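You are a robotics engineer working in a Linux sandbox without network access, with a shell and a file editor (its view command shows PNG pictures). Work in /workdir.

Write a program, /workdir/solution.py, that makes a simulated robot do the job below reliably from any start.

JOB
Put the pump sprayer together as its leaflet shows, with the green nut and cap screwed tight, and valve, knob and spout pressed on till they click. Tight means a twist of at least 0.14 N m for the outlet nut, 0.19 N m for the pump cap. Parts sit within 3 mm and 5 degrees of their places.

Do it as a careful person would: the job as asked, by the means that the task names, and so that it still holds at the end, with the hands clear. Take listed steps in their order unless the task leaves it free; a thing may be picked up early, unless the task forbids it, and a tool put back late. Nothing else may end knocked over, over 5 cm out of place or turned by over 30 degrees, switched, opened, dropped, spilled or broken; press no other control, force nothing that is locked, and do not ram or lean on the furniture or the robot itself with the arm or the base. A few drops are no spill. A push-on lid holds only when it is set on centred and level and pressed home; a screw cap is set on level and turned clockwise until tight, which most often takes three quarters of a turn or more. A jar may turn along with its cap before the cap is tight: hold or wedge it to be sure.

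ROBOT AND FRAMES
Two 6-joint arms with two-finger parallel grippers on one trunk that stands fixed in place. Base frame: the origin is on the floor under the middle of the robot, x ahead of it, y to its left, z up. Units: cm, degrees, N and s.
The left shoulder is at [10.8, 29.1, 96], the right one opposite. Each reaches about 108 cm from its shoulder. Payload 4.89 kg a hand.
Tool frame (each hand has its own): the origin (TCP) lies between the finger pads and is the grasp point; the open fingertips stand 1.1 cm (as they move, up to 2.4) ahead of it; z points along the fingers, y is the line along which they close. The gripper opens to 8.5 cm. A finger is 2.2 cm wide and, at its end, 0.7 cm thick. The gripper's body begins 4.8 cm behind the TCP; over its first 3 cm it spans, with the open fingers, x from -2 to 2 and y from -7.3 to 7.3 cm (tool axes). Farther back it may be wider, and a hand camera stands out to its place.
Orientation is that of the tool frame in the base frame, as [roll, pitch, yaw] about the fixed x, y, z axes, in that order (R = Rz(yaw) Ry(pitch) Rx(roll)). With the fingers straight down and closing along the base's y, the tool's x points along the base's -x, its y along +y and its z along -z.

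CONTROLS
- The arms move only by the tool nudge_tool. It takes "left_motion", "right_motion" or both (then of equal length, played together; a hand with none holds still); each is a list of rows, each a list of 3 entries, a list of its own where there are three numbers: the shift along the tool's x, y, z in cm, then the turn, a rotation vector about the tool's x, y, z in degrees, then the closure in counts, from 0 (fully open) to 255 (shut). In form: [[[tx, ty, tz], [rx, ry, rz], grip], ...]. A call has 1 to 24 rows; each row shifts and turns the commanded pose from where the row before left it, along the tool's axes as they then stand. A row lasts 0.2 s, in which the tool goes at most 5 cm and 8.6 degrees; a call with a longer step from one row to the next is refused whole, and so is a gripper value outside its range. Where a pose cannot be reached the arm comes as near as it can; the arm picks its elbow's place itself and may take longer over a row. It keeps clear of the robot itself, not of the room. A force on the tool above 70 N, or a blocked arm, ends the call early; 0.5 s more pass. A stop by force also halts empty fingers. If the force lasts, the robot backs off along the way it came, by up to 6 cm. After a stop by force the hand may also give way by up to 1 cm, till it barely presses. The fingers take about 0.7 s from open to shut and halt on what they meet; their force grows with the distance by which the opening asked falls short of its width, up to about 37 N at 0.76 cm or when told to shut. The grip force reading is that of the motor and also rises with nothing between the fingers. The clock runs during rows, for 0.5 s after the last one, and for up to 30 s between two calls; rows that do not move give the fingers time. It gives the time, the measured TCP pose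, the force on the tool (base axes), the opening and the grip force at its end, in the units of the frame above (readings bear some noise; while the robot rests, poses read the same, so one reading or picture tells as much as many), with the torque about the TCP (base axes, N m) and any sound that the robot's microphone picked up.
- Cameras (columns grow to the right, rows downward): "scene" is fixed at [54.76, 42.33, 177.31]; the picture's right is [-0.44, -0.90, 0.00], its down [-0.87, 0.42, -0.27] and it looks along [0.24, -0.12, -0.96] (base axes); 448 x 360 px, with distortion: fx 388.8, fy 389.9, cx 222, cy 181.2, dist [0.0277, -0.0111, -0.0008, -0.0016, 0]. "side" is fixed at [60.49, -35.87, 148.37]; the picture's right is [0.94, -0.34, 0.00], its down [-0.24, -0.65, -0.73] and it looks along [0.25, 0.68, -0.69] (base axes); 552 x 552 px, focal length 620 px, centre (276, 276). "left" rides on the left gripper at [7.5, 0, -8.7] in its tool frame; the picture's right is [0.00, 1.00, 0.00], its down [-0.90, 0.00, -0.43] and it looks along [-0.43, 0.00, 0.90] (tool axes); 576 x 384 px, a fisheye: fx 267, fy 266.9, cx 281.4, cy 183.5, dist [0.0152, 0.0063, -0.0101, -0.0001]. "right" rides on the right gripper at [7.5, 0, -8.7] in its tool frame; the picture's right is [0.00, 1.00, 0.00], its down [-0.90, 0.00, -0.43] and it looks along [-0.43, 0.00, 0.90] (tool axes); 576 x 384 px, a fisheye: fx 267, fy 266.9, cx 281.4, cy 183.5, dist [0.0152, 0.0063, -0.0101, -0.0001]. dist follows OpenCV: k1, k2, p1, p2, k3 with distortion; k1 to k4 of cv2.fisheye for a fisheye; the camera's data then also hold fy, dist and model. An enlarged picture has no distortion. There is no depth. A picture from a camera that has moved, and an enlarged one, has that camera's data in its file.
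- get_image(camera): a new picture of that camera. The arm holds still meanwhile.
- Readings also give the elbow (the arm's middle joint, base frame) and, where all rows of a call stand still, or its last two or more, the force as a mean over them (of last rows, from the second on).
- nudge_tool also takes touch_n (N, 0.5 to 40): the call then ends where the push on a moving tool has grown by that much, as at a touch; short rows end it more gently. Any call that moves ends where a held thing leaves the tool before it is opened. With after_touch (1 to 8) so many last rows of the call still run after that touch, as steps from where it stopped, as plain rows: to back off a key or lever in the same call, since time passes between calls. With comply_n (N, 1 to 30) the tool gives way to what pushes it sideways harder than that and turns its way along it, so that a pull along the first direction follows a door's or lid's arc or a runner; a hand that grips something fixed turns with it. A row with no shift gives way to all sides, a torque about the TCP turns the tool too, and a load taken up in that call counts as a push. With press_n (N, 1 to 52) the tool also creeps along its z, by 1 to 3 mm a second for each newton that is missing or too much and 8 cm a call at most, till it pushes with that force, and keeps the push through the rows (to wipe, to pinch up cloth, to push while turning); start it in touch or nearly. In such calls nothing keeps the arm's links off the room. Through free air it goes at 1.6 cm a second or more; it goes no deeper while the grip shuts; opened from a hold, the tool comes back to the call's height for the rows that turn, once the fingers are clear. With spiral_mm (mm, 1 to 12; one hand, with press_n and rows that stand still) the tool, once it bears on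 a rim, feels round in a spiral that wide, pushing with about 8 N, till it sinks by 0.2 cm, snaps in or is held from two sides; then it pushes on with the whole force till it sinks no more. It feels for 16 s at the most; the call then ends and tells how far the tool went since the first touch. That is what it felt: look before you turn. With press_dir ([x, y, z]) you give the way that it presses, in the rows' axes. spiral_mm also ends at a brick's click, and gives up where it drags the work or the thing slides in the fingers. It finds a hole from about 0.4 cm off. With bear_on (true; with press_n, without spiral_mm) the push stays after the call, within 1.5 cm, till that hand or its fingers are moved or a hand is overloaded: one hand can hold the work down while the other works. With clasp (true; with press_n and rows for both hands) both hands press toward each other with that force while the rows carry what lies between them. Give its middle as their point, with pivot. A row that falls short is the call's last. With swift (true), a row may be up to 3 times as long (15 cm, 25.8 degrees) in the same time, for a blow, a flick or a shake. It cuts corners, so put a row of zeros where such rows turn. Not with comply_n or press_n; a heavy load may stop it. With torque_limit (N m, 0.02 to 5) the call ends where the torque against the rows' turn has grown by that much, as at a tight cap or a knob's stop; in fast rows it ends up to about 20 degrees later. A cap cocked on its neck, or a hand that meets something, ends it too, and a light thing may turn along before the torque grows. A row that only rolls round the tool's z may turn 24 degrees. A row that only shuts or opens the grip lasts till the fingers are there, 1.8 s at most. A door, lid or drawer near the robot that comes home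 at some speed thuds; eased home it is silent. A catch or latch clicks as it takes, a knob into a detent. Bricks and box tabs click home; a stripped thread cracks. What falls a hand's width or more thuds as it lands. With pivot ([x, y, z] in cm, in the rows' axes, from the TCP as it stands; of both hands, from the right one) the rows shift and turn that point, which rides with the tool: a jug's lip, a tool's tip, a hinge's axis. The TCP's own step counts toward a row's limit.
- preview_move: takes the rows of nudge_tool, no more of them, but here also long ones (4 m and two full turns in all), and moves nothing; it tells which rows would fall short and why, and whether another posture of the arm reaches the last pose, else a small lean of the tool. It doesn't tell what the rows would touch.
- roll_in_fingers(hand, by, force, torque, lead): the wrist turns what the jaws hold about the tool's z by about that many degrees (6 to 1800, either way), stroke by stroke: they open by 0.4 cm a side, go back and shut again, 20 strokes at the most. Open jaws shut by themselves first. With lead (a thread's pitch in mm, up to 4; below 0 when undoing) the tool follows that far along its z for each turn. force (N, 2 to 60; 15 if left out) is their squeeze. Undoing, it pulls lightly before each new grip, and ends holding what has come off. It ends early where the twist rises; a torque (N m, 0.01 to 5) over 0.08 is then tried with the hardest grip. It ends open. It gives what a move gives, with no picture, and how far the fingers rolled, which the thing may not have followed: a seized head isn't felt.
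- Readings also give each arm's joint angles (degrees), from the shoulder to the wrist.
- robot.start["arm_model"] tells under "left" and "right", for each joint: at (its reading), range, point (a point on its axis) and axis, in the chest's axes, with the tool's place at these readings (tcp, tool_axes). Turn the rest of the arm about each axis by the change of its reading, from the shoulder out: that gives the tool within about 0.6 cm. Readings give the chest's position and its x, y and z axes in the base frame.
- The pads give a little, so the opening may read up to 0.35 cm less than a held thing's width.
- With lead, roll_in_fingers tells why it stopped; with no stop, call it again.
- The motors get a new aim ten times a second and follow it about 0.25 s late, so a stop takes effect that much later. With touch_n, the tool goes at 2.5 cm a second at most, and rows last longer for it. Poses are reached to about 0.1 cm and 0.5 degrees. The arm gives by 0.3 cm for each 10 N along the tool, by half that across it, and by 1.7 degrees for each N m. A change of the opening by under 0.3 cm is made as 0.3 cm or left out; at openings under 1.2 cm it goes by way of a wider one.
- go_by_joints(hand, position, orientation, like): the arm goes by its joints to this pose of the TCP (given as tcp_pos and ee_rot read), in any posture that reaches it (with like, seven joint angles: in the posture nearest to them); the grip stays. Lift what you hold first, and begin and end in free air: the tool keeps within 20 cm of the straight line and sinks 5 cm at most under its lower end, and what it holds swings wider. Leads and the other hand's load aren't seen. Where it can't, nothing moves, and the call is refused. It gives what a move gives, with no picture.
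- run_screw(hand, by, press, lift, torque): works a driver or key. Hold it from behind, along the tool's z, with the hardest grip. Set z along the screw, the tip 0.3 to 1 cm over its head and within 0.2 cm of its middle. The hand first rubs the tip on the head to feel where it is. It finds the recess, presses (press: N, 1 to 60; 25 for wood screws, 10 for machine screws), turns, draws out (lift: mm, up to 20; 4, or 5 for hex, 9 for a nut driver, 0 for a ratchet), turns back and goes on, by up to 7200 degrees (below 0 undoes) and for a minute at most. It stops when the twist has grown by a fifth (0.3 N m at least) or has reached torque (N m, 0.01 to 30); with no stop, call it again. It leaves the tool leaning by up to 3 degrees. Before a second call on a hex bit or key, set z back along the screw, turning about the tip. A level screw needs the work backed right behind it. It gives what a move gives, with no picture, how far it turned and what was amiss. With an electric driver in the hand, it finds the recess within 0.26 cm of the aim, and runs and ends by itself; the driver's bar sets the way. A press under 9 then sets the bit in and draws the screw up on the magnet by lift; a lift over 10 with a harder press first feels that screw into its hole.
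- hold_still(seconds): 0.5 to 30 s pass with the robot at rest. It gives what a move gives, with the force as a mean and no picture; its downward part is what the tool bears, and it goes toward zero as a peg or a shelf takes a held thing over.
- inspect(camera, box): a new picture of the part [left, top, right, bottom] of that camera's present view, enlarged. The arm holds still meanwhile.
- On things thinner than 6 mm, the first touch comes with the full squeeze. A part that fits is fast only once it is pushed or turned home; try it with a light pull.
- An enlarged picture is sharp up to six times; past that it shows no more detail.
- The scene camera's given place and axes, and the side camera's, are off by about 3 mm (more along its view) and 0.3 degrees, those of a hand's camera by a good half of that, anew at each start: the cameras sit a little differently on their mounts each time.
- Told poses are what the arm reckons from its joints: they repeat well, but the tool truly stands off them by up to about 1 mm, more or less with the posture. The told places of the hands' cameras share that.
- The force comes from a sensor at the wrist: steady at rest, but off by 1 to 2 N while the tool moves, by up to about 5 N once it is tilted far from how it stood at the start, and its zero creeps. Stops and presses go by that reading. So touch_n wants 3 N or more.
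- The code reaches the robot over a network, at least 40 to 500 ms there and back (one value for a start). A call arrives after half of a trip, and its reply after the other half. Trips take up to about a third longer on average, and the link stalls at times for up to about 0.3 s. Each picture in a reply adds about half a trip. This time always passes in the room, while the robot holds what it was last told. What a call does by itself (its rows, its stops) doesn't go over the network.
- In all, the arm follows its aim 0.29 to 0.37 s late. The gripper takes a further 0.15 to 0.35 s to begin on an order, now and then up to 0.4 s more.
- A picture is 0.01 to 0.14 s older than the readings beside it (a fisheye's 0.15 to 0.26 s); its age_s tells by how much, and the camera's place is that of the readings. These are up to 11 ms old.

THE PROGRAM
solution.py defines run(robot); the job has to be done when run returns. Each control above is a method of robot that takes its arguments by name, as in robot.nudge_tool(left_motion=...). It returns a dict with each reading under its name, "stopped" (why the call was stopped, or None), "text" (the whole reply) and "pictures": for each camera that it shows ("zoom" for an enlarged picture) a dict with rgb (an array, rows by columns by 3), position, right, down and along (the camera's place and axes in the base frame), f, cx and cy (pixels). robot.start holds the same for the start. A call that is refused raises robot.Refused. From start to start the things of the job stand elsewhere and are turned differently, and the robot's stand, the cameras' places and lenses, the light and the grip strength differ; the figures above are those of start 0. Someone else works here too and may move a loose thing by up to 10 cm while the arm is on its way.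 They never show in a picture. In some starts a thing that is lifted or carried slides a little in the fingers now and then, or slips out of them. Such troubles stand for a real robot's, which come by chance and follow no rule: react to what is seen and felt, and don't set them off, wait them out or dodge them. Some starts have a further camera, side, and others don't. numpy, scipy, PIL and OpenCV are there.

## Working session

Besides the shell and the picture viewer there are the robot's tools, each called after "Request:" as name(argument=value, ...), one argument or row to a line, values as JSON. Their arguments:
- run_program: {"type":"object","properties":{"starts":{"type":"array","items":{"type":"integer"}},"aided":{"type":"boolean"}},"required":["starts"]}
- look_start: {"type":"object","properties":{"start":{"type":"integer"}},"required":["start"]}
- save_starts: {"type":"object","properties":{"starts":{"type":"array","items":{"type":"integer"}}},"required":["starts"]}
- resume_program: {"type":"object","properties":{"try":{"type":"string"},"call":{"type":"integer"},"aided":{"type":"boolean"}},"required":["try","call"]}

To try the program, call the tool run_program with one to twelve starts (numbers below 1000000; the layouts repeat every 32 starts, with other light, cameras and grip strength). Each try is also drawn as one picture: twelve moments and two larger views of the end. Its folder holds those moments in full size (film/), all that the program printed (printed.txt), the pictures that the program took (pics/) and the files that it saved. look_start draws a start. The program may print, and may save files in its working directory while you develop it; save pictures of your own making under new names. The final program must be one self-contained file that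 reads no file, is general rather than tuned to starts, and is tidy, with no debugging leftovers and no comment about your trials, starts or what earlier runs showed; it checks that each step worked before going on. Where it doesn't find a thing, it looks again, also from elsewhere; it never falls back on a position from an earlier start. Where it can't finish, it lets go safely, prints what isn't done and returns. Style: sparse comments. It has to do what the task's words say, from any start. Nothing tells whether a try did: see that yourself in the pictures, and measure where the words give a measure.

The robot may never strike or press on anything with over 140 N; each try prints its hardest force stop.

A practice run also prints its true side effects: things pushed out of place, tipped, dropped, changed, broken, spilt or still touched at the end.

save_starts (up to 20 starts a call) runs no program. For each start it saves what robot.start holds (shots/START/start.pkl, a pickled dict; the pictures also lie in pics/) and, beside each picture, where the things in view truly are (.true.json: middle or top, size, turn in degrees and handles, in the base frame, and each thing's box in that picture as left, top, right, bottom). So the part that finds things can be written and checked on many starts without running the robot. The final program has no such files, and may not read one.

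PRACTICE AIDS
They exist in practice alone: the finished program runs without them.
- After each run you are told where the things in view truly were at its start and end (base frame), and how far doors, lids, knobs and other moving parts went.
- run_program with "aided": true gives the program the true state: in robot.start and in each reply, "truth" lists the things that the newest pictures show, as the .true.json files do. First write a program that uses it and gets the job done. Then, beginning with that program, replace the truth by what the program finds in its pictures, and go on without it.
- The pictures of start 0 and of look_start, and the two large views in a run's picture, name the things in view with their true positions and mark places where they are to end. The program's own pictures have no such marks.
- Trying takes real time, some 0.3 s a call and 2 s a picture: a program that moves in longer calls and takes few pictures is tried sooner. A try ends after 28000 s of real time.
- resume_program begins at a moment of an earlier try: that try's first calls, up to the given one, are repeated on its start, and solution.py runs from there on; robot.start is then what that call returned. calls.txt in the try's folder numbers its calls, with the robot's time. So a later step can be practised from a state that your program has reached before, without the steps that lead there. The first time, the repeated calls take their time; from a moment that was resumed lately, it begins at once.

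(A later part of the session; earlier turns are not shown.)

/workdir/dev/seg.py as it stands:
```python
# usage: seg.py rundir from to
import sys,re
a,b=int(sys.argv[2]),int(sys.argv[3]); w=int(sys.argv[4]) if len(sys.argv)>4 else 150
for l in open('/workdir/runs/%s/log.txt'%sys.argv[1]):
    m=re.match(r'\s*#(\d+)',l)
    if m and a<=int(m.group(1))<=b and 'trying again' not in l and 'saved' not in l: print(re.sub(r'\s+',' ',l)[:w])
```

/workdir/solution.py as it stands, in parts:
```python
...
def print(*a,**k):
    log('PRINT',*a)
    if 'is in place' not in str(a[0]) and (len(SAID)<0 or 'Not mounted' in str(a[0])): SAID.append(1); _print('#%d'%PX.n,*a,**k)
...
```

```bash
cd /workdir && cat src/08_job.py
```

```text
# ---------------------------------------------------------------- fetching

STEEP, SIDEWAYS, ANY = range(0, 51, 5), range(45, 136, 15), [*range(0, 60, 5), *range(60, 136, 15)]
MOUNTING_GRIPS = {
    'tube': [Grip(1.7, 11.3, 0.6, STEEP), Grip(1.7, 10.7, 0.1, (35, 40, 45, 50))],
    'nut': [Grip(2.46, 3.2, 0.7, (0,))],
    'valve': [Grip(2.5, 1.2, 0.7, (0,))],
    'ring': [Grip(0.9, 0.6, 0.27, (0,), aside=2.33)],
    'barrel': [Grip(4.08, 9.5, 0.7, STEEP)],
    'plunger': [Grip(1.2, 12.3, 0.8, STEEP), Grip(1.2, 11.3, -0.2, (35, 40, 45, 50))],
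    'cap': [Grip(5.18, 2.6, 0.6, (0,))],
    'knob': [Grip(4.18, 2.15, 0.9, (0,))],
    'spout': [Grip(2.08, 2.6, 0.9, (0,), (0, 180)), Grip(2.08, 2.6, 0.9, (0,), (15, 165, 195, 345))],
}
TURNING_GRIPS = {
    'tube': [Grip(1.7, 11.3, 0.6, ANY), Grip(1.7, 10.7, 0.1, (35, 45, 60, 75)),
             Grip(1.0, 11.3, -0.42, (90,), roll=90)],
    'nut': [Grip(2.9, 1.5, 1.0, ANY, give=0.8), Grip(3.96, 1.98, 0.9, (90,), roll=90)],
    'valve': [Grip(2.5, 1.2, 0.9, ANY, give=0.8), Grip(3.2, 1.6, 0.8, (90,), roll=90)],
    'ring': [Grip(0.9, 0.6, 0.4, (0, 10, 20), aside=2.33), Grip(0.8, 1.7, 1.1, (30, 45, 55), aside=2.4)],
    'barrel': [Grip(3.04, 6.0, 1.0, (55, *SIDEWAYS)), Grip(4.08, 9.5, 0.7, STEEP),
               Grip(0.9, 9.45, -1.52, (90,), roll=90)],
    'plunger': [Grip(1.2, 7.0, 0.6, SIDEWAYS, give=0.9), Grip(1.2, 12.3, 0.8, ANY),
                Grip(1.0, 0.5, -0.6, (90,), roll=90)],
    'cap': [Grip(5.18, 1.7, 0.9, ANY), Grip(3.1, 1.55, -0.5, (90,), roll=90)],
    'knob': [Grip(4.18, 2.15, 0.9, ANY), Grip(3.0, 1.5, 0.5, (90,), roll=90)],
    'spout': [Grip(2.08, 0.67, -0.54, (45,), (90, 270)), Grip(2.08, 1.05, 0.6, (75, 90), (90, 270)),
              Grip(2.08, 2.2, 0, (125, 135, 145), (90, 270))],
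}
# to turn the spout while it stands in its rest
REST_GRIPS = [Grip(2.08, 2.9, 0.3, (0, 25, 45), (0, 180))]
# to slide the tank, at the top of its handle
HANDLE, HANDLE_GRIP = shift(8.4, 0, 0), Grip(2.3, 8.1, 0.9, range(-40, 41, 10), (0, 180))
THINGS = ('tank', 'block', 'rest', 'cap', 'knob', 'ring', 'nut', 'valve', 'barrel', 'spout')
# in place of goals: a part is only moved into the open
ANYWHERE = ()
PATIENCE = 4000


class Bench:
    """Finds the things on the table, and fetches the parts."""

    def __init__(self, robot):
        self.robot, self.scene = robot, Scene()
        self.arms = [Arm(robot, side) for side in ('left', 'right')]
        self.overhead = Overhead(robot, self.arms)
        self.hand, self.wanted, self.cleared = None, None, []

    def survey(self):
        scene = self.scene
        for swing in (0, 25, -15):
            for arm in self.arms:
                arm.follow(arm.glide(arm.aim, arm.tuck(swing)))
            picture = self.overhead.picture()
            if not scene.poses:
                if not scene.find_table(self.overhead.view(picture)):
                    continue
                self.overhead.white = scene.white(self.overhead.view(picture))
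            view = self.overhead.view(picture)
            for name in THINGS:
                if name not in scene.poses:
                    fit = scene.search(view, name, any_way=name == 'spout' or swing != 0)
                    if fit.score > SURE:
                        scene.discover(name, fit.pose)
            if all(name in scene.poses for name in THINGS):
                break
        if 'tank' not in scene.poses:
            raise Trouble('the tank is not to be seen')
        arm = min(self.arms, key=lambda arm: norm(arm.base - scene.middle('tank')))
        self.hand = Hand(self.robot, arm, scene)

    def prepare(self):
        self.survey()
        for attempt in range(4):
            try:
                self.hand.calibrate()
                break
            except Trouble:
                if attempt == 3:
                    raise
                self.find('tank')
        for name in THINGS:
            if name not in self.scene.poses:
                self.find(name)

    def look_around(self, last):
        """Views from here, from over a thing's last place, from above, and of each part of the table."""
        hand = self.hand
        spots = sorted(self.scene.table_points(19, 14), key=lambda spot: norm(spot - last))
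        yield hand.camera.view(last + circle(14, 0))
        for spot in (last, None, *spots):
            with suppress(NoWay):
                hand.travel(hand.arm.tuck() if spot is None else hand.viewpoint(spot, [20]))
                yield self.overhead.view() if spot is None else hand.camera.view(spot + circle(16, 0))

    def find(self, name):
        """Looks for a thing that isn't where it was, from one place after another."""
        scene = self.scene
        last = scene.middle(name) if name in scene.poses else scene.last_seen.get(name, scene.middle('table'))
        if name in PARTS and name not in scene.seats:
            scene.lose(name, last)
            holder, seat = HOLDERS.get(name, (None, None))
            if holder in scene.poses and norm(((scene.poses[holder] @ seat)[:3, 3] - last)[:2]) < 5:
                scene.seat(name, holder, seat)
        base, leads, best = scene.seats.get(name, [None])[0], [], NO_FIT
        for view in self.look_around(last * [1, 1, 0] + TABLE_Z * Z):
            if base:
                fit = scene.search(view, base)
                if fit.score > SURE:
                    scene.put(base, fit.pose)
                    if self.sight(name, view):
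                        return
            fit = scene.search(view, name, any_way=True)
            best = best_of([best, fit])
            if name in PARTS and fit.score > 0.3:
                lead, fit = apply(fit.pose, SHAPES[name].middle), NO_FIT
                if all(norm(lead - old) > 2 for old in leads):
                    leads.append(lead)
                    fit = scene.examine(self.hand.views_around(name, lead, SHAPES[name].extent + 3), name, lead)
            if fit.score > (FAIR if name in PARTS else SURE):
                return scene.discover(name, fit.pose)
        if best.score < SURE:
            raise Lost(f'the {name} is not to be found')
        scene.discover(name, best.pose)

    def sight(self, name, view=None, least=SURE):
        """Measures a thing's pose from where the hand is; tells whether it was there."""
        scene = self.scene
        view = view or self.hand.view_of(name)
        is_seated = name in scene.seats and self.sight(scene.seats[name][0], view)
        scene.screen(view, name)
        pose, best = scene.poses[name], NO_FIT
        stands, middle = abs(pose[2, 2]) > 0.99, scene.middle(name)
        is_round = stands and name not in ('tank', 'block', 'spout')
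        loose = (0.05, 0.5, 0.5) if name in PARTS else (0.01, 0.01, 0.01)
        for yaws, spread, doubt in (((0, -5, 5), 0.15 if is_seated else 1.2, 0), (AROUND, 3.5, 0.05)):
            guesses = [turn(Z, yaw, pose[:3, 3] if stands else middle) @ pose
                       for yaw in ((0,) if is_round else yaws)]
            fit = locate([view], scene.whole(name), guesses, spread,
                         (spread, spread, *loose, 0.01 if is_round else 7))
            if fit.score and name == 'tank' and not near(fit.pose, pose, 99, 60):
                fit = Fit(fit.pose, fit.score - 0.1)
            if fit.score - doubt > best.score:
                best = fit
            if best.score > CLEAR and near(best.pose, pose, 1.0, 6):
                break
        if best.score > least:
            scene.put(name, best.pose)
        return best.score > least

    def study(self, name):
        """Takes a close look at a part and at the loose parts right beside it."""
        scene, missing = self.scene, []
        if name not in scene.poses:
            self.find(name)
        middle = scene.middle(name)
        group = [part for part in scene.loose() if norm(scene.middle(part) - middle) < 7]
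        sizes = [norm(scene.middle(part) - middle) + SHAPES[part].extent for part in group]
        views = self.hand.views_around(name, middle, max(sizes) + 2) if group else []
        for part in sorted(group, key=lambda part: -scene.middle(part)[2]):
            fit = scene.examine(views, part, scene.middle(part))
            if fit.score > FAIR:
                scene.put(part, fit.pose)
            else:
                missing.append(part)
        for part in missing:
            self.find(part)

    def free_spots(self, name):
        scene = self.scene
        spots = scene.table_points(3, 9)
        free = scene.shape(skip=('table', name)).gap(spots + Z) - SHAPES[name].extent
        cost = (np.abs(norm((spots - self.hand.arm.base)[:, :2], axis=1) - 66) / 15
                + norm(spots - scene.middle(name), axis=1) / 40 + 4 * ramp(free, 9, 0) ** 2)
        if self.wanted != name and self.wanted in scene.poses:
            cost += 8 * ramp(scene.gap(self.wanted, spots), 18, 8)
        chosen = []
        for i in np.argsort(cost):
            if free[i] > 2 and all(norm(spots[i] - spot) > 5 for spot in chosen):
                chosen.append(spots[i])
        return [spot * [1, 1, 0] + 0.3 * Z for spot in chosen[:6]]

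    def places(self, name, lying, goals=None):
        """Where a part can stand, or lie, so that it is easy to take it on from there."""
        hand, scene = self.hand, self.scene
        if name == 'spout' and not lying:
            return self.places_in_rest(goals)
        poses, grip = [resting(name, HOME)], MOUNTING_GRIPS[name][0]._replace(slants=(0,))
        if lying:
            poses = [resting(name, pose) for pose in on_side(name, [90], 30)]
            grip = (MOUNTING_GRIPS[name][1] if name in HOLES else TURNING_GRIPS[name][0])._replace(slants=(45,))
        spots = self.free_spots(name)
        poses = np.reshape([shift(spot) @ pose for spot in spots for pose in poses], (-1, 4, 4))
        costs = np.array([hand.plan(name, pose, grasps(name, pose, [grip])).cost for pose in poses])
        able = costs < CRAMPED
        return Goals('table', inv(scene.poses['table']) @ poses[able], costs[able])

    def places_in_rest(self, goals):
        """The spout's turns in its rest; it may swing a little as it is let go."""
        costs, seats = [], shift(0, 0, 1.0) @ spins(AROUND[::2])
        for pose in self.scene.poses['rest'] @ seats:
            plans = (self.hand.plan('spout', pose, grasps('spout', pose, grips), aim)
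                     for grips, aim in ((MOUNTING_GRIPS['spout'], goals), (REST_GRIPS, None)))
            costs.append(min(next(plans).cost, next(plans).cost + 6, CRAMPED))
        costs = np.mean([np.roll(costs, k) for k in (-2, -1, 0, 1, 2)], axis=0)
        return Goals('rest', shift(0, 0, 0.85) @ seats, (costs - costs.min()) / 1.5)

    def choose(self, name, goals):
        """A plan to take a part to its goals, or else to places on the way, and if its grip is exact."""
        hand, scene = self.hand, self.scene
        part, base, rise = scene.poses[name], scene.seats.get(name, [None])[0], self.rise(name)
        options, stops = [(NO_PLAN, goals, True)], []
        if goals:
            options = [(hand.plan(name, part, grasps(name, part, MOUNTING_GRIPS[name]), goals, rise), goals, True)]
        grips = REST_GRIPS if base == 'rest' else TURNING_GRIPS[name]
        for lying in [False] * (name not in HOLES) + [True] * (name in LYING):
            if options[-1][0].cost > CRAMPED:
                stops.append(self.places(name, lying, goals))
                options.append((hand.plan(name, part, grasps(name, part, grips), stops[-1], rise), stops[-1], True))
        for places in [*stops, ANYWHERE] if options[-1][0].cost > CRAMPED and not base else ():
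            options.append((hand.plan(name, part, clamps(name, part), places), places, False))
        plan, places, is_exact = min(options, key=lambda option: option[0].cost + 3 * (option[1] is not goals)
                                     + CLUMSY * (option[1] is ANYWHERE))
        return plan._replace(cost=plan.cost + CRAMPED * scene.is_covered(name)), places, is_exact

    def make_room(self, name, goals, cost):
        """Moves a later part or the tank, if that beats taking a part at that cost; tells whether it did."""
        scene, best, least = self.scene, None, cost
        skin = apply(scene.poses[name], SHAPES[name].skin(1.0))
        gaps = {part: scene.gap(part, skin).min() for part in PARTS[PARTS.index(name) + 1:]
                if goals and part in scene.poses and part not in self.cleared}
        for part in sorted(gaps, key=gaps.get)[:3]:
            pose = scene.poses.pop(part)
            total = min(self.choose(name, goals)[0].cost, HOPELESS + gaps[part])
            scene.poses[part] = pose
            if total < least and gaps[part] < (16 if total < HOPELESS else 8):
                total += self.choose(part, None)[0].cost
                if total < least:
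                    best, least = part, total
        if least > CRAMPED and self.slide_tank(name, goals, least):
            return True
        if best:
            self.set_down(self.pick_up(best))
            self.cleared.append(best)
        return bool(best)

    def slide_tank(self, name, goals, cost):
        """Slides the tank away from a part that can hardly be taken beside it; tells whether it did."""
        hand, arm, scene, best = self.hand, self.hand.arm, self.scene, None
        tank, gap = scene.poses['tank'], HANDLE_GRIP.width + LEEWAY
        skin, others = apply(tank, SHAPES['tank'].skin(1.5)), ('table', 'tank', *scene.riders('tank'))
        tools = np.concatenate([pinches(HANDLE_GRIP, slant, tank @ HANDLE) for slant in HANDLE_GRIP.slants])
        tools = tools[hand.room(tools, gap) > 0]
        away = heading(tank[:3, 3] - scene.middle(name))
        for length, bearing in itertools.product((4.5, 9), range(-80, 81, 20)):
            move = length * level(away + bearing)
            room = scene.clearance(skin + np.linspace(0, move, 8)[:, None], skip=others).min(1)
            if room[1:].min() > min(room[0], 0.5) and scene.inside(skin + move).min() > 1:
                scene.put('tank', shift(move) @ tank)
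                end = hand.cheapest(shift(move) @ tools, gap, None, awkward(tools) + hand.arm.strain(tools))
                total = end.cost + length + self.choose(name, goals)[0].cost if end.cost < cost else cost
                scene.put('tank', tank)
                if total < cost:
                    cost, best = total, (shift(-move) @ end.tool, move)
        if not best:
            return False
        tool, move = best
        arm.set_gap(gap)
        hand.travel(tool @ shift(0, 0, -STAND_OFF))
        self.sight('tank')
        tool = scene.poses['tank'] @ inv(tank) @ tool
        hand.check(arm.slide(tool, 0.5, touch_n=5))
        arm.set_gap(0)
        arm.slide(shift(move) @ arm.aim, 1.0, touch_n=15)
        scene.put('tank', shift((arm.pose - tool)[:3, 3] * [1, 1, 0]) @ scene.poses['tank'])
        hand.let_go(HANDLE_GRIP.width)
        return True

    def rise(self, name):
        """How far a part has to be lifted to come free."""
        stands = angle(self.scene.poses[name][:3, 2], Z) < 20
        return 7.5 if stands and name in HOLES else 2.5

    def pick_up(self, name, goals=None):
        """Takes a part; gives its goals, or the places where it has to be set down first."""
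        hand, scene, is_studied = self.hand, self.scene, False
        is_doubtful = name not in scene.poses or bool(hand.misses)
        for _ in range(9):
            if hand.arm.reading['t'] > PATIENCE:
                raise Lost('the job takes too long')
            if is_doubtful and not is_studied:
                self.study(name)
            is_studied = is_doubtful
            plan, places, is_exact = self.choose(name, goals)
            if plan.cost > CLUMSY and not is_studied:
                is_doubtful = True
                continue
            if plan.cost > CLUMSY and self.make_room(name, goals, plan.cost):
                is_studied = is_doubtful = False
                continue
            if plan.tool is None:
                raise Trouble(f'there is no room to take the {name}')
            hand.arm.set_gap(plan.width + LEEWAY)
            hand.travel(plan.tool @ shift(0, 0, -STAND_OFF))
            before = scene.poses[name]
            if name in scene.seats and not self.sight(name):
                self.find(name)
                continue
            if name not in scene.seats and not is_studied and not self.sight(name, least=CLEAR):
                is_doubtful = True
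                continue
            tool = scene.poses[name] @ inv(before) @ plan.tool
            cost = hand.cheapest(tool[None], plan.width + LEEWAY, name, rise=self.rise(name)).cost
            if near(tool, plan.tool, 1.5, 10) and cost < plan.cost + 3:
                hand.take(name, plan._replace(tool=tool), self.rise(name), is_exact)
                return places
        raise Trouble(f'the {name} cannot be made out')

    def hover(self, goals, height):
        """Holds the part over the best of the goals, and gives that goal's place."""
        hand, scene, name, base = self.hand, self.scene, self.hand.held, goals.base
        is_known = base not in FACES
        for _ in range(5):
            tool = hand.best_put(name, goals, hand.hold, hand.width, height).tool
            if tool is None:
                raise Trouble(f'there is no room to put the {name} there')
            goal = inv(scene.poses[base]) @ tool @ hand.hold
            hand.travel(shift(0, 0, height) @ tool)
            view = hand.view_of(name, base) if base in FACES else hand.view_of(name)
            if not hand.see_hold(view) and base in FACES:
                raise Trouble(f'the {name} cannot be made out in the fingers')
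            if not is_known and not self.sight(base, view):
                hand.check(hand.arm.slide(hand.arm.aim @ shift(0, 0, -STAND_OFF)))
                if not self.sight(base):
                    self.find(base)
                    hand.travel(hand.viewpoint(scene.middle(base) + 5 * Z, (14, 20)))
                    is_known = self.sight(base)
                    continue
            goal = scene.poses[base] @ goal
            if near(goal @ inv(hand.hold), tool, 2.5, 5):
                hand.check(hand.arm.slide(shift(0, 0, height) @ goal @ inv(hand.hold)))
                return goal[:3, 3]
        raise Trouble(f'the {name} cannot be lined up')

    def insert(self, goals, mouth):
        """Lowers the held part past a mouth at that height over its goal, and tries around on a rim."""
        hand, scene, base = self.hand, self.scene, goals.base
        top = scene.highest([base, *scene.riders(base)]) - apply(scene.poses[base], goals.poses[0][:3, 3])[2]
        for attempt in range(8):
            goal = self.hover(goals, (mouth if attempt else top) + 1.5)
            aside = 0.17 * level(137 * attempt) * (attempt > 1)
            hand.centre_over(goal + aside + (mouth + 0.4) * Z)
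            if hand.lower(mouth + 0.9) < goal[2] + min(0.6 * mouth, 0.4):
                return
            hand.check(hand.arm.lift(0.3))
            left = hand.foot[2] - goal[2]
            if left < mouth - 1:
                hand.centre_over(goal + left * Z)
                if hand.lower(left + 0.5) < goal[2] + 0.4:
                    return
            hand.check(hand.arm.lift(goal[2] + mouth + 1.5 - hand.foot[2]))
        raise Trouble(f'the {hand.held} does not go in')

    def set_down(self, places):
        hand, scene, name = self.hand, self.scene, self.hand.held
        if places is ANYWHERE:
            self.lay_aside()
        elif places.base == 'rest':
            self.insert(places, 0.55)
            hand.let_go()
            yaw = heading((inv(scene.poses['rest']) @ scene.poses[name])[:3, 0])
            scene.seat(name, 'rest', standing(0, 0, yaw, 1.0))
        else:
            self.hover(places._replace(poses=shift(0, 0, 0.6) @ places.poses), 1.4)
            hand.lower(3.6)
            hand.let_go()
            scene.put(name, settled(name, scene.poses[name]))

    def fetch(self, name, goals):
        for _ in range(6):
            places = self.pick_up(name, goals)
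            if places is goals:
                return
            self.set_down(places)
        raise Trouble(f'the {name} cannot be taken the right way')

    def free_hand(self):
        """Sets down whatever is held, as well as that can be done, and lifts the hand."""
        hand, arm, name = self.hand, self.hand.arm, self.hand.held
        for lying in (False, True, None) if name else ():
            with suppress(Trouble):
                if lying is None:
                    self.lay_aside()
                elif name in LYING if lying else name not in HOLES:
                    self.set_down(self.places(name, lying))
            if not hand.held:
                return
        arm.ease()
        arm.set_gap(max(arm.gap, hand.width) + LEEWAY)
        hand.held = None
        arm.slide(arm.aim @ shift(0, 0, -STAND_OFF), 2.0)

    def lay_aside(self):
        """Lowers the held part, however it is held, till it meets a free spot of the table."""
        hand, name = self.hand, self.hand.held
        size = 2 * SHAPES[name].extent
        opening, turned = min(size, FULL_GAP - LEEWAY), spins(AROUND[::6]) @ pose_of((0, 0, 0), hand.arm.aim[:3, :3])
        tools = np.concatenate([shift(spot + (TABLE_Z + size / 2 + 2) * Z) @ turned for spot in self.free_spots(name)])
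        tool = hand.cheapest(tools, opening + LEEWAY, name).tool
        hand.travel(shift(0, 0, size / 2) @ (tools[0] if tool is None else tool))
        hand.lower(size + 2)
        hand.let_go(opening)
        self.scene.lose(name, hand.arm.pose[:3, 3])
```

```bash
cd /workdir && cat src/09_steps.py; cat dev/hooks.py dev/e0.py dev/drop.py dev/one.py after.sh dev/ev.sh
```

```text
# ---------------------------------------------------------------- the steps

# Heights over the tank's foot of a part's foot: where it meets what takes it, where the
# hand lets it go, and where it ends.
Place = namedtuple('Place', 'axis mouth loose home')
PLACES = {
    'tube': Place(OUTLET, 12.0, 1.9, 1.2),
    'nut': Place(OUTLET, 13.0, 11.35, 10.72),
    'valve': Place(VALVE_BOSS, 12.0, 10.95, 10.8),
    'ring': Place(HOME, 13.0, 12.85, 10.4),
    'barrel': Place(HOME, 13.0, 4.8, 3.95),
    'plunger': Place(HOME, 13.9, 5.2, 4.8),
    'cap': Place(HOME, 18.5, 12.05, 11.25),
    'knob': Place(HOME, 18.5, 17.2, 17.1),
    'spout': Place(OUTLET @ turn(Z, 180), 14.7, 13.5, 13.4),
}
# The twists at which a part is snug and tight. To run it down, and to tighten it: the height
# of the fingertips on it, and the push that keeps the tank from turning along.
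Thread = namedtuple('Thread', 'pitch snug tight grasps pushes')
THREADS = {'nut': Thread(0.32, 0.11, 0.14, (2.5, 2.5), (22, 28)),
           'cap': Thread(0.35, 0.125, 0.19, (2.5, 1.75), (12, 16))}
# the opening of the fingertips that press on a part's top; they spare the spout's button
PRESS_GAPS = {'valve': 0.0, 'knob': 0.0, 'spout': 1.3}


def on_tank(name, height):
    return PLACES[name].axis @ shift(0, 0, height)


class Job(Bench):
    """Mounts one part after another."""

    def mount(self, name):
        scene, arm, place = self.scene, self.hand.arm, PLACES[name]
        arm.clicked, self.hand.misses, self.wanted, self.cleared = False, [], name, []
        for attempt in range(9):
            try:
                if name not in scene.riders('tank') and not self.fell_in(name):
                    self.bring(name)
                if name in THREADS:
                    self.screw(name)
                elif name in PRESS_GAPS and not arm.clicked:
                    self.push_home(name)
                return self.verify(name, place.home, is_fast=name in THREADS or arm.clicked)
            except (Trouble, self.robot.Refused) as trouble:
                if attempt == 8:
                    raise
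                print(f'{name}: {trouble}; trying again')
                self.free_hand()

    def fell_in(self, name):
        """Whether a part that was lost over the tank has come down in its place."""
        scene, place = self.scene, PLACES[name]
        if name in scene.poses or norm((scene.last_seen[name] - scene.poses['tank'][:3, 3])[:2]) > 9:
            return False
        try:
            self.verify(name, place.loose if name in THREADS else place.home)
        except Trouble:
            return False
        return True

    def bring(self, name):
        """Sets a part in its place, and presses it on if it is one that clicks."""
        hand, arm, place = self.hand, self.hand.arm, PLACES[name]
        goals = Goals('tank', on_tank(name, place.loose)[None], np.zeros(1))
        self.fetch(name, goals)
        arm.clicked = False
        self.insert(goals, place.mouth - place.loose)
        if name == 'spout':
            self.aim_nozzle()
        for force in (14, 21, 27):
            if name in PRESS_GAPS and not arm.clicked:
                arm.press(force)
        arm.ease()
        hand.let_go()
        self.scene.seat(name, 'tank', on_tank(name, place.loose if name in THREADS else place.home))

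    def aim_nozzle(self):
        hand, scene = self.hand, self.scene
        for _ in range(3):
            view = hand.view_of('spout', 'tank')
            if not hand.see_hold(view, (0, -5, 5, -10, 10, -16, 16)) or not self.sight('tank', view):
                return
            error = rotation_between(scene.poses['spout'], scene.poses['tank'] @ PLACES['spout'].axis)[2]
            if abs(error) < 1.2:
                return
            hand.check(hand.arm.slide(turn(Z, error, hand.foot) @ hand.arm.aim))

    def stroke(self, name, tips, gap, opening):
        """The start and length of the longest free turn about a part, fingertips at that height."""
        hand = self.hand
        point = (self.scene.poses['tank'] @ on_tank(name, tips + fingertip(gap)))[:3, 3]
        tools = np.array([hand.arm.rolled(frame(point, -Z, X), roll) for roll in range(-150, 151, 5)])
        shut, opened = (hand.room(tools, width, (name,)) > 0 for width in (gap, opening))
        effort = hand.effort(tools)
        strokes = [(j - i - effort[i], i, j) for i, j in itertools.combinations(np.flatnonzero(opened), 2)
                   if shut[i:j].all()]
        if not strokes:
            raise Trouble(f'there is no room for the fingers at the {name}')
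        _, i, j = max(strokes)
        return tools[i], 5 * (j - i)

    def come_over(self, name, tips, gap, opening):
        """Brings the hand 2 cm over the start of a stroke; gives that start and the length."""
        hand, scene = self.hand, self.scene
        hand.arm.set_gap(opening)
        for _ in range(5):
            tank = scene.poses['tank']
            tool, span = self.stroke(name, tips, gap, opening)
            hand.travel(shift(0, 0, 2) @ tool)
            if not self.sight('tank'):
                self.find('tank')
            elif near(scene.poses['tank'], tank, 0.8, 8):
                tool = scene.poses['tank'] @ inv(tank) @ tool
                hand.check(hand.arm.slide(shift(0, 0, 2) @ tool))
                return tool, span
        raise Trouble('the tank cannot be made out')

    def screw(self, name):
        """Runs a part down its thread stroke by stroke, and tightens it."""
        hand, arm, thread = self.hand, self.hand.arm, THREADS[name]
        width, is_snug, more = MOUNTING_GRIPS[name][0].width, False, 0
        for _ in range(20):
            foot = self.scene.seats[name][1][2, 3]
            tool, span = self.come_over(name, foot + thread.grasps[is_snug], width, width + 0.7)
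            hand.check(arm.slide(tool, 0.45, touch_n=5))
            zero = arm.read('torque')[2]
            arm.set_gap(0)
            if abs(arm.gap - width + 0.1) > 0.5:
                hand.let_go(width)
                self.verify(name, foot)
                continue
            height = arm.pose[2, 3]
            if is_snug:
                went, torque = self.tighten(thread, min(span, 40), zero, thread.pushes[1] + more)
            else:
                went, torque = self.run_down(thread, span, zero)
            has_slid = arm.pose[2, 3] < height - 0.3
            arm.ease()
            arm.set_gap(width + 0.7)
            hand.check(arm.lift(2))
            foot = max(PLACES[name].home, foot - thread.pitch * went / 360)
            self.scene.seat(name, 'tank', on_tank(name, foot))
            if torque > (1.15 if more else 1.35) * thread.tight:
                return
            if is_snug and torque > thread.snug:
                more = np.clip(more + (-2.5 if has_slid else 4), -4, 16)
            is_snug = int(torque >= thread.snug)
        raise Trouble(f'the {name} does not get tight')

    def run_down(self, thread, span, zero):
        arm, went = self.hand.arm, 0
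        arm.press(thread.pushes[0])
        while went < span - 4:
            limit = max(0.03, thread.snug - arm.read('torque')[2] + zero)
            step, stopped = arm.wind(min(33, span - went), thread.pushes[0], torque_limit=limit)
            went += step
            if stopped or arm.read('torque')[2] - zero > thread.snug - 0.02:
                return went, thread.snug
        return went, 0.0

    def tighten(self, thread, span, zero, push):
        """Turns by small steps till the twist is ample or rises no more; gives turn and twist."""
        arm, torques = self.hand.arm, [0.0, 0.0]
        arm.press(push)
        while 5 * (len(torques) - 1) <= span and torques[-1] < thread.tight + 0.1:
            arm.wind(5, push)
            torques.append(arm.read('torque')[2] - zero)
            if 1.35 * thread.tight < max(torques) < max(torques[:-2]) + 0.015:
                break
        return 5 * (len(torques) - 2), max(torques)

    def push_home(self, name):
        """Presses on a part's top with the fingertips till it clicks."""
        arm, gap = self.hand.arm, PRESS_GAPS[name]
        top = PLACES[name].loose + SHAPES[name].corners[:, 2].max()
        self.come_over(name, top + 0.3, gap, gap)
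        arm.lift(-3.2, 0.45, touch_n=4)
        for force in (25, 35, 45):
            if not arm.clicked:
                arm.press(force)
        arm.ease()
        self.hand.check(arm.lift(STAND_OFF))
        if not arm.clicked:
            self.verify(name, PLACES[name].loose)
            raise Trouble(f'the {name} does not click')

    def verify(self, name, height, is_fast=False):
        """Makes sure that a part is seen in its place; one that isn't, and isn't fast, counts as lost."""
        hand, scene = self.hand, self.scene
        play, least = 0.2 if name == 'ring' else 0.04, 0.3 if name in BLOB_CUES else 0.6
        for roll in (None, 0, -100, 100):
            scene.seats.pop(name, None)
            scene.put(name, scene.poses['tank'] @ on_tank(name, height))
            if roll is not None:
                hand.travel(hand.viewpoint(scene.middle(name) * [1, 1, 0] + (TABLE_Z + 15) * Z, [11], roll))
            view = hand.view_of('tank', name)
            is_seen = self.sight('tank', view)
            scene.seat(name, 'tank', on_tank(name, height))
            if not is_seen:
                if roll is not None:
                    self.find('tank')
                continue
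            scene.screen(view, name)
            seat, slack = scene.poses[name], (play, play, 0.2, 1, 1, 5)
            fit = best_of(refine([view], SHAPES[name], seat @ turn(Z, yaw), slack, reach=0.2 + play)
                          for yaw in ((0, -6, 6) if name == 'spout' else (0,)))
            if fit.score > least and near(fit.pose, seat, 0.26 + play, 5):
                return
        if not is_fast:
            scene.lose(name, scene.middle(name))
        raise Trouble(f'the {name} is not seen in its place')

    def stand_clear(self):
        if self.hand:
            self.free_hand()
            self.hand.travel(self.hand.arm.tuck())


def run(robot):
    job, left = Job(robot), list(PARTS)
    try:
        job.prepare()
        while left:
            job.mount(left[0])
            print(f'The {left.pop(0)} is in place.')
    except (Trouble, Lost, robot.Refused) as trouble:
        print(f'Not mounted: {", ".join(left)}. The reason: {trouble}.')
    try:
        job.stand_clear()
    except (Trouble, Lost, robot.Refused) as trouble:
        print(f'The hand may not be clear: {trouble}.')

# ======== dev hooks
import pickle, base64, os, traceback, time
np.set_printoptions(precision=2,suppress=True,linewidth=170)
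_print=print
LOGF=[None]; SAID=[]
def wr(*a):
    if LOGF[0] is None: LOGF[0]=open('log.txt','w')
    _print(*a,file=LOGF[0],flush=True)
def log(*a): wr('#%d t%.0f'%(PX.n,PX.t),*a)
def print(*a,**k):
    log('PRINT',*a)
    if 'is in place' not in str(a[0]) and (len(SAID)<0 or 'Not mounted' in str(a[0])): SAID.append(1); _print('#%d'%PX.n,*a,**k)
class Proxy:
    def __init__(s,rb,n=0): s.rb=rb; s.n=n; s.start=rb.start; s.Refused=rb.Refused; s.truth={}; s.t=0; s.note(rb.start)
    def note(s,r):
        for t in r.get('truth',[]) or []:
            k=t['name'].split()[-1]; o=s.truth.get(k)
            s.truth[k]=dict(t,n=s.n)
    def __getattr__(s,k):
        f=getattr(s.rb,k)
        def g(**kw):
            r=f(**kw); s.n+=1; s.t=r.get('t',s.t); s.note(r)
            extra=[l for l in r.get('text','').split('\n') if l.split(':')[0] not in r and not l.startswith(('left_','right_','chest'))] if k not in('inspect','get_image') else []
            if r.get('stopped') or extra or r.get('heard'): wr('   #%d t%.0f %s: %s %s %s'%(s.n,s.t,k,(r.get('stopped') or '').split('; the commanded')[0].replace('the force on the tool changed by as much as was asked','touch').replace('stopped in ',''),r.get('heard') or '',' '.join(extra)[:260]))
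            return r
        return g
PX=None; SHOT=[0]; JOB=[None]
def tr(name):
    t=PX.truth.get(name)
    return '' if not t else 'truth@%d %s tilt %s yaw %s'%(t['n'],t['centre'],t.get('tilt'),t.get('yaw'))
def draw(view, items, scale=1):
    im=np.clip(view.rgb[...,::-1],0,255).astype(np.uint8).copy()
    for shape,pose in items:
        if pose is None: continue
        for p in outline(view,shape,pose,160).pixels:
            cv2.circle(im,(int(p[0]*16),int(p[1]*16)),9,(255,0,255),-1,cv2.LINE_AA,4)
    return im
def flat(s): return dict(s.__dict__,members=[(flat(m),a) for m,a in s.members])
def shape_name(shape): return next((k for k,v in SHAPES.items() if v is shape or shape.members and v is shape.members[0][0]),'work')
def dump(view,shape,f,g,args,kind='fit',axes=np.eye(3)):
    name=shape_name(shape)
    SHOT[0]+=1; tag='v%04d_%02d_%s'%(PX.n,SHOT[0]%100,name)
    cv2.imwrite(tag+'.jpg',draw(view,[(shape,f.pose)]),[cv2.IMWRITE_JPEG_QUALITY,80])
    pickle.dump((dict(view.__dict__,cache={},rgb=cv2.imencode('.jpg',np.clip(view.rgb,0,255).astype(np.uint8),[cv2.IMWRITE_JPEG_QUALITY,97])[1],robot=flat(view.robot),things=flat(view.things)),name,flat(shape),*args,f.pose),open(tag+'.pkl','wb'))
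    if kind is None: return
    if f.pose is not None: log('  '+kind,tag,'%.2f'%f.score,'d',(apply(f.pose,shape.middle)-apply(g,shape.middle))@axes,'r',(g[:3,:3]@rotation_between(g,f.pose)@axes).round(1))
    else: log('  '+kind,tag,'none')
_locate,_refine=locate,refine
QUIET=[0]; DEPTH=[0]
def locate(views,shape,guesses,spread,slack,axes=np.eye(3),keep_height=True):
    DEPTH[0]+=1
    try: f=_locate(views,shape,guesses,spread,slack,axes,keep_height)
    finally: DEPTH[0]-=1
    if views[0].size[0]<700 and not QUIET[0]:
        dump(views[0],shape,f,guesses[len(guesses)//2] if len(guesses)>10 else guesses[0],(guesses,spread,slack,axes,keep_height),'fit',axes)
    return f
def refine(views,shape,guess,slack,*a,**k):
    f=_refine(views,shape,guess,slack,*a,**k)
    if not DEPTH[0] and not QUIET[0]: dump(views[0],shape,f,guess,([guess],0,slack,np.eye(3),True),'VERIFY')
    return f
def save_state(tag,job):
    h=job.hand
    st=dict(n=PX.n,scene=dict(job.scene.__dict__),white=job.overhead.white,side=h.arm.side,cam=(h.camera.white,h.camera.mount),tag=tag,
            held=(h.held,h.hold,h.width),arms=[(a.aim,a.closure,a.first_heading,a.clicked) for a in job.arms],
            start={k:v for k,v in PX.start.items() if k in('arm_model','chest position')},
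            lens={k:(p['f'],p['cx'],p['cy'],p['rgb'].shape) for k,p in PX.start['pictures'].items()})
    pickle.dump(st,open('state_%s.pkl'%tag,'wb')); log('saved',tag)
def load_state(robot,blob,cls):
    global PX
    st=pickle.loads(base64.b64decode(blob))
    PX=Proxy(robot,st['n']); s=dict(robot.start); s.update(st['start'])
    if 'left_tcp_pos' not in s: s.update(robot.hold_still(seconds=0.5)); PX.n+=1
    s['pictures']={k:dict(f=f,cx=cx,cy=cy,rgb=np.zeros(sh,np.uint8)) for k,(f,cx,cy,sh) in st['lens'].items()}
    PX.start=s; job=cls(PX)
    for a,v in zip(job.arms,st['arms']): a.aim,a.closure,a.first_heading,a.clicked=v
    job.scene.__dict__.update(st['scene'])
    job.overhead.white=st['white']
    job.hand=h=Hand(PX,job.arms[st['side']=='right'],job.scene); h.camera.white,h.camera.mount=st['cam']; h.held,h.hold,h.width=st['held']
    job.tag=st['tag']
    return job

def wrapm(cls,name,after=None,before=None):
    f=getattr(cls,name)
    def g(s,*a,**k):
        if before: before(s,*a,**k)
        t=time.process_time(); r=f(s,*a,**k)
        if after: after(s,r,time.process_time()-t,*a,**k)
        return r
    setattr(cls,name,g)
def in_tank(sc,p): return apply(inv(sc.poses['tank']),p)
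wrapm(Bench,'choose',lambda s,r,t,name,goals: log('plan',name,round(r[0].cost,2),*(() if r[0].tool is None else ('mount' if r[1] is goals else 'any' if not r[1] else 'up' if r[1].poses[0][2,2]>.9 else 'lie','' if r[2] else 'CLAMP','tilt',round(angle(r[0].tool[:3,2],-Z)),'roll',round(s.hand.arm.posture(r[0].tool).roll[0]))),'cpu %.1f'%t))
wrapm(Hand,'take',lambda s,r,t,name,plan,*a: log('took',name,s.arm.gap,plan.width,s.arm.read('grip_force'),s.arm.read('force')),lambda s,name,*a: log('take',name,s.scene.middle(name),'tilt %.0f'%angle(s.scene.poses[name][:3,2],Z),tr(name)))
wrapm(Bench,'find',lambda s,r,t,name: log('found',s.scene.middle(name),s.scene.poses[name][:3,2],tr(name),'cpu %.1f'%t),lambda s,name: print('FIND',name))
wrapm(Bench,'make_room',lambda s,r,t,name,*a: print('MAKE ROOM',name,r,'cpu %.0f'%t))
wrapm(Bench,'study',None,lambda s,name: print('STUDY',name))
wrapm(Hand,'lower',lambda s,r,t,d: log('lowered to',in_tank(s.scene,s.foot),s.arm.read('force')),lambda s,d: log('lower from',in_tank(s.scene,s.foot),tr(s.held)))
wrapm(Arm,'press',lambda s,r,t,f: log('press',f,s.read('force'),'tips %.2f'%(s.pose[2,3]-72-fingertip(s.gap))))
wrapm(Arm,'wind',lambda s,r,t,d,f,**k: log('wind %.0f'%r[0],'F',s.read('force').round(),'T %.2f'%s.read('torque')[2],'tips %.2f'%(s.pose[2,3]-72-fingertip(s.gap)),'gap',s.gap))
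wrapm(Job,'tighten',lambda s,r,t,*a: print('tighten',a[1],a[3],'%.2f'%a[2],'-> %d %.2f'%r))
wrapm(Job,'mount',lambda s,r,t,name: (log('done',name,'cpu %.0f'%t,tr(name),tr('tank')),save_state(name,s)))
wrapm(Bench,'survey',lambda s,r,t: log('survey cpu %.0f'%t,{k:(s.scene.middle(k)[:2]-PX.truth[k]['centre'][:2]).round(1).tolist() if k in s.scene.poses and k in PX.truth else k in s.scene.poses for k in THINGS}))
wrapm(Bench,'prepare',lambda s,r,t: (log('mount',s.hand.camera.mount),save_state('cal',s)))
wrapm(Bench,'free_hand',None,lambda s: log('free_hand',s.hand.held))
_search=Scene.search
def search(s,view,name,*a,**k):
    QUIET[0]+=1; t=time.process_time()
    try: f=_search(s,view,name,*a,**k)
    finally: QUIET[0]-=1
    if JOB[0] and JOB[0].hand: dump(view,s.whole(name),f,f.pose if f.pose is not None else HOME,(dict(s.__dict__),0,0,0,0),'SEARCH %.1fs'%(time.process_time()-t))
    return f
Scene.search=search
_T=Trouble.__init__
NT=[0]
def _init(s,*a):
    _T(s,*a); NT[0]+=1
    if NT[0]>24 or PX.t>3000: print('Not mounted: DEV LIMIT'); raise SystemExit
    log('TROUBLE',*a,'<',' '.join(f.name for f in traceback.extract_stack()[-9:-1] if f.name!='g'))
Trouble.__init__=_init
_run=run; _Job=Job
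def begin(robot):
    global PX
    if 'BLOB' in globals(): j=load_state(robot,BLOB,_Job)
    else: PX=Proxy(robot); j=_Job(PX); j.tag=None
    JOB[0]=j
    return j
def run(robot):
    global Job
    j=begin(robot)
    if j.tag:
        j.prepare=lambda: None
        done=PARTS[:PARTS.index(j.tag)+1] if j.tag in PARTS else ()
        m=j.mount; j.mount=lambda name: None if name in done else m(name)
    Job=lambda robot: j
    try: _run(PX)
    except SystemExit: pass
    _print('real cpu %.0f'%time.process_time())
def photo(j,tag):
    h,sc=j.hand,j.scene
    v=h.camera.view(apply(sc.poses['tank'],np.vstack([circle(6.5,10),circle(3,19)])))
    cv2.imwrite('p_%s.jpg'%tag,draw(v,[])); return v
_examine=Scene.examine
def examine(s,views,name,point):
    QUIET[0]+=1; DEPTH[0]+=1; t=time.process_time()
    try: f=_examine(s,views,name,point)
    finally: QUIET[0]-=1; DEPTH[0]-=1
    t=time.process_time()-t
    for i,v in enumerate(views): dump(v,SHAPES[name],f,shift(point-SHAPES[name].middle),(dict(s.__dict__),point,0,0,0),'EXAMINE %.0fs'%t if i==0 else None)
    if f.score: log('   at',apply(f.pose,SHAPES[name].middle),'tilt %.0f'%angle(f.pose[:3,2],Z),tr(name))
    return f
Scene.examine=examine
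wrapm(Bench,'slide_tank',lambda s,r,t,name,*a: print('SLIDE TANK',name,r,'cpu %.0f'%t,s.scene.poses['tank'][:2,3],tr('tank')))

# ======== dev: induced drops
import random
_travel=Hand.travel; DROPPED=set(); RND=[None]
def travel(s,goal):
    if RND[0] is None:
        RND[0]=random.Random(int(s.scene.poses['block'][0,3]*10)//3+DROPSEED); s.dropset=set(RND[0].sample(PARTS,NDROP)) if NDROP else set(DROPS); _print('DROPS',sorted(s.dropset))
    r=RND[0]
    if s.held in s.dropset and s.held not in DROPPED and distance(s.arm.aim,goal)>4 and r.random()<(0.5 if s.held in('nut','valve','spout') else 1):
        follow=s.arm.follow
        def cut(path,**k):
            del s.arm.follow
            follow(path[:max(1,round(len(path)*r.uniform(0.1,1.0)))])
            DROPPED.add(s.held); print('DROP',s.held,s.foot.round(0))
            s.arm.set_gap(s.width+0.8); s.arm.set_gap(0)
            return 'the held thing left the tool'
        s.arm.follow=cut
    try: _travel(s,goal)
    finally: s.arm.__dict__.pop('follow',None)
Hand.travel=travel

_m=Job.mount
def mount(s,name):
    _m(s,name)
    if name==LOST: raise SystemExit
Job.mount=mount
#!/bin/bash
# after.sh run tag lost call
python3 dev/state.py runs/$1 $2; echo "LOST='$3'; CALL=$4" >> tmp/state.py; ./build.sh dev/hooks.py tmp/state.py dev/e0.py dev/after.py $5
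#!/bin/bash
# ev.sh run from lines width
grep -E "DROP|TROUBLE|MAKE ROOM|SLIDE|found|EXAMINE| at \[|done |took|thud" runs/$1/log.txt | awk -v a=$2 '{n=$1; sub(/#/,"",n)} n+0>=a' | sed -E -e 's/ < .*//' -e 's/truth@[0-9]* //' -e 's/PRINT //' -e 's/ d \[.*//' -e 's/ +/ /g' -e 's/^(#[0-9]+) t[0-9]+/\1/' -e 's/ cpu [0-9.]+//' -e 's/nudge_tool: //' -e 's/(took [a-z]+ [0-9.]+ [0-9.]+).*/\1/' | awk '/ done /{print $1,$2,$3; next} /EXAMINE/{printf "%s EX %s ",$4,$5; next} / found /{next} {print}' | cut -c1-${4:-120} | head -${3:-30}
```

```bash
cd /workdir && cp -r src tmp/src_043 && dev/ev.sh 043_start77 0 60 130; python3 dev/seg.py 043_start77 118 130 170
```

```text
#33 took tube 1.68 1.7
#34 DROP tube [82. 38. 85.]
 #35 t73 thud 
#37 TROUBLE the tube left the fingers
#52 TROUBLE the tube is not seen in its place
v0063_16_tube EX 0.76 #63 at [71.62 27.16 72.61] tilt 88 [71.5, 27.2, 72.6] tilt 88 yaw 129.0
v0072_19_tube EX 0.68 #72 at [71.58 27.15 72.62] tilt 88 [71.5, 27.2, 72.6] tilt 88 yaw 129.0
#80 took ring 0.84 0.9
#87 MAKE ROOM tube True
v0096_24_tube EX 0.74 #96 at [71.6 27.17 72.61] tilt 88 [71.5, 27.2, 72.6] tilt 88 yaw 129.0
#104 took cap 5.04 5.18
#105 DROP cap [65. 29. 78.]
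#108 TROUBLE the cap left the fingers
v0124_30_tube EX 0.68 #124 at [71.3 27.45 72.65] tilt 87 [71.3, 27.5, 72.6] tilt 88 yaw 130.0
#128 TROUBLE the fingers met something on their way to the tube
v0140_33_tube EX 0.63 #140 at [71.3 27.43 72.63] tilt 88 [71.3, 27.5, 72.6] tilt 88 yaw 130.0
#145 TROUBLE the fingers met something on their way to the tube
v0157_36_tube EX 0.63 #157 at [71.32 27.43 72.63] tilt 87 [71.3, 27.5, 72.6] tilt 88 yaw 130.0
#163 took tube 1.01 1.0
v0179_40_tube EX 0.86 #179 at [69.46 37.03 72.63] tilt 88 [69.4, 37.1, 72.6] tilt 88 yaw 179.0
#184 TROUBLE the fingers met something on their way to the tube
v0196_43_tube EX 0.82 #196 at [69.47 37.04 72.66] tilt 88 [69.4, 37.1, 72.6] tilt 88 yaw 179.0
#201 TROUBLE the fingers met something on their way to the tube
v0213_46_tube EX 0.82 #213 at [69.47 37.03 72.65] tilt 88 [69.4, 37.1, 72.6] tilt 88 yaw 179.0
#213 MAKE ROOM tube False
#219 took tube 1.68 1.7
#250 done tube
#258 took nut 2.87 2.9
v0278_66_nut EX 0.28 #278 at [64.02 30.63 75.7 ] tilt 25 [75.4, 26.9, 73.4] tilt 90 yaw 50.0
v0289_70_nut EX 0.64 #289 at [75.45 26.86 73.44] tilt 90 [75.4, 26.9, 73.4] tilt 90 yaw 50.0
#295 took nut 3.99 3.96
#296 DROP nut [ 67. 32. 105.]
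 #297 t624 thud 
#299 TROUBLE the nut left the fingers
v0313_74_nut EX 0.29 #313 at [62.77 27.38 77.24] tilt 8 [91.2, 56.5, 73.4] tilt 90 yaw 120.0
v0336_79_nut EX 0.68 #336 at [91.24 56.51 73.46] tilt 90 [91.2, 56.5, 73.4] tilt 90 yaw 120.0
v0346_82_nut EX 0.68 #346 at [91.23 56.5 73.42] tilt 90 [91.2, 56.5, 73.4] tilt 90 yaw 120.0
#346 SLIDE TANK nut False [84.81 30.09] [84.6, 27.1, 78.5] tilt 0 yaw -94.0
#346 MAKE ROOM nut False
#346 TROUBLE there is no room to take the nut
v0359_85_nut EX 0.72 #359 at [91.25 56.5 73.43] tilt 90 [91.2, 56.5, 73.4] tilt 90 yaw 120.0
#359 SLIDE TANK nut False [84.81 30.09] [84.6, 27.1, 78.5] tilt 0 yaw -94.0
#359 MAKE ROOM nut False
#359 TROUBLE there is no room to take the nut
v0371_88_nut EX 0.65 #371 at [91.24 56.51 73.44] tilt 90 [91.2, 56.5, 73.4] tilt 90 yaw 120.0
#371 SLIDE TANK nut False [84.81 30.09] [84.6, 27.1, 78.5] tilt 0 yaw -94.0
#371 MAKE ROOM nut False
#371 TROUBLE there is no room to take the nut
v0383_91_nut EX 0.68 #383 at [91.23 56.51 73.46] tilt 90 [91.2, 56.5, 73.4] tilt 90 yaw 120.0
#383 SLIDE TANK nut False [84.81 30.09] [84.6, 27.1, 78.5] tilt 0 yaw -94.0
#383 MAKE ROOM nut False
#383 TROUBLE there is no room to take the nut
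v0395_94_nut EX 0.66 #395 at [91.23 56.5 73.44] tilt 89 [91.2, 56.5, 73.4] tilt 90 yaw 120.0
#395 SLIDE TANK nut False [84.81 30.09] [84.6, 27.1, 78.5] tilt 0 yaw -94.0
#395 MAKE ROOM nut False
#395 TROUBLE there is no room to take the nut
v0406_97_nut EX 0.67 #406 at [91.23 56.52 73.45] tilt 90 [91.2, 56.5, 73.4] tilt 90 yaw 120.0
#406 SLIDE TANK nut False [84.81 30.09] [84.6, 27.1, 78.5] tilt 0 yaw -94.0
#406 MAKE ROOM nut False
#406 TROUBLE there is no room to take the nut
#124 t267 EXAMINE 3s v0124_30_tube 0.68 d [-0.3 0.29 0.05] r [ 99.3 39.5 -103.8] 
#124 t267 at [71.3 27.45 72.65] tilt 87 truth@124 [71.3, 27.5, 72.6] tilt 88 yaw 130.0 
#124 t267 plan tube 6.05 lie tilt 12 roll 129 cpu 0.8 
#125 t275 take tube [71.3 27.45 72.65] tilt 87 truth@125 [71.3, 27.5, 72.6] tilt 88 yaw 130.0 
 #127 t278 nudge_tool: row 4 (left hand): touch 
#128 t279 TROUBLE the fingers met something on their way to the tube < run mount bring fetch pick_up take 
#128 t279 free_hand None 
```

```bash
cd /workdir && dev/ev.sh 043_start67 150 22 130; cat runs/043_start67/printed.txt | tail -12; ls runs/043_start67 | grep -v '^v0' | head -30
```

```text
#198 done nut
#206 took valve 2.5 2.5
#220 took valve 2.5 2.5
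#237 done valve
#245 took ring 0.83 0.9
#246 DROP ring [72. 34. 93.]
 #247 t426 thud 
 #248 t428 thud 
#249 TROUBLE the ring left the fingers
#264 TROUBLE the ring is not seen in its place
v0276_56_ring EX 0.77 #276 at [64.75 37.74 72.42] tilt 0 [64.7, 37.7, 72.4] tilt 0 yaw 16.0
v0286_59_barrel EX 0.42 #286 at [65.84 36.76 79.42] tilt 155 [44.4, 48.9, 1.8] tilt 87 yaw 79.0
v0286_62_ring EX 0.68 #286 at [64.76 37.75 72.38] tilt 0 [64.7, 37.7, 72.4] tilt 0 yaw 16.0
v0297_66_barrel EX 0.47 #297 at [64.51 39.31 76.97] tilt 153 [44.4, 48.9, 1.8] tilt 87 yaw 79.0
v0310_71_barrel EX 0.46 #310 at [63.93 39.59 77.02] tilt 154 [44.4, 48.9, 1.8] tilt 87 yaw 79.0
v0310_74_ring EX 0.70 #310 at [64.76 37.73 72.41] tilt 0 [64.7, 37.7, 72.4] tilt 0 yaw 16.0
v0322_78_barrel EX 0.40 #322 at [103.8 41.52 79.8 ] tilt 123 [44.4, 48.9, 1.8] tilt 87 yaw 79.0
v0334_82_barrel EX 0.44 #334 at [65.35 36.64 77.04] tilt 155 [44.4, 48.9, 1.8] tilt 87 yaw 79.0
v0353_86_barrel EX 0.44 #353 at [66.34 36.1 76.88] tilt 152 [44.4, 48.9, 1.8] tilt 87 yaw 79.0
v0368_91_barrel EX 0.33 #368 at [71.06 17.42 78.39] tilt 164 [44.4, 48.9, 1.8] tilt 87 yaw 79.0
v0380_95_barrel EX 0.49 #380 at [80.12 41.19 73.8 ] tilt 87 [44.4, 48.9, 1.8] tilt 87 yaw 79.0
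#389 SLIDE TANK barrel True [76.04 29.14] [78.7, 27.5, 78.5] tilt 0 yaw -31.0
DROPS ['knob', 'nut', 'plunger', 'ring']
#964 Not mounted: DEV LIMIT
real cpu 810
calls.txt
film
film.png
log.txt
pics
printed.txt
solution.py
state_cal.pkl
state_nut.pkl
state_ring.pkl
state_tube.pkl
state_valve.pkl
```

```bash
cd /workdir && sed -n '125,129p;142,146p;181,185p;198,202p;216,220p' runs/043_start77/calls.txt | cut -c1-420; ls runs/043_start77 | grep -E 'v01(24|40|79|96)' | head -20
```

```text
125 275.0 s nudge_tool
126 276.3 s nudge_tool
127 278.1 s nudge_tool
128 279.4 s hold_still
129 280.6 s nudge_tool
142 310.4 s nudge_tool
143 311.6 s nudge_tool
144 313.3 s nudge_tool
145 314.7 s hold_still
146 315.8 s nudge_tool
181 387.5 s nudge_tool
182 388.6 s nudge_tool
183 390.0 s nudge_tool
184 391.4 s hold_still
185 392.5 s nudge_tool
198 420.9 s nudge_tool
199 422.0 s nudge_tool
200 423.5 s nudge_tool
201 424.9 s hold_still
202 426.0 s nudge_tool
216 456.8 s nudge_tool
217 459.2 s nudge_tool
218 460.7 s nudge_tool
219 462.1 s nudge_tool
220 468.2 s nudge_tool
v0124_30_tube.jpg
v0124_30_tube.pkl
v0124_31_tube.jpg
v0124_31_tube.pkl
v0124_32_tube.jpg
v0124_32_tube.pkl
v0140_33_tube.jpg
v0140_33_tube.pkl
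v0140_34_tube.jpg
v0140_34_tube.pkl
v0140_35_tube.jpg
v0140_35_tube.pkl
v0179_40_tube.jpg
v0179_40_tube.pkl
v0179_41_tube.jpg
v0179_41_tube.pkl
v0179_42_tube.jpg
v0179_42_tube.pkl
v0196_43_tube.jpg
v0196_43_tube.pkl
```

```bash
cd /workdir && cat > tmp/probe1.py <<'EOF'
def run(robot):
    import cv2
    s=robot.start
    def show(r): print(r['t'],r['left_tcp_pos'],r['left_ee_rot'],r['left_force'],r['left_finger_gap'],r.get('stopped'))
    show(s)
    show(robot.hold_still(seconds=0.5))
    c=round(255*(1-s['left_finger_gap']/8.5))
    for i in range(9):
        r=robot.nudge_tool(left_motion=[[[0,0,0.4],[0,0,0],c]])
        r=robot.hold_still(seconds=0.5); show(r)
        if abs(r['left_force'][2])>25: break
    p=robot.inspect(camera='left',box=[180,100,400,320])['pictures']['zoom']
    cv2.imwrite('p.jpg',p['rgb'][...,::-1])
EOF
cp tmp/probe1.py solution.py
```

```text
(no output)
```

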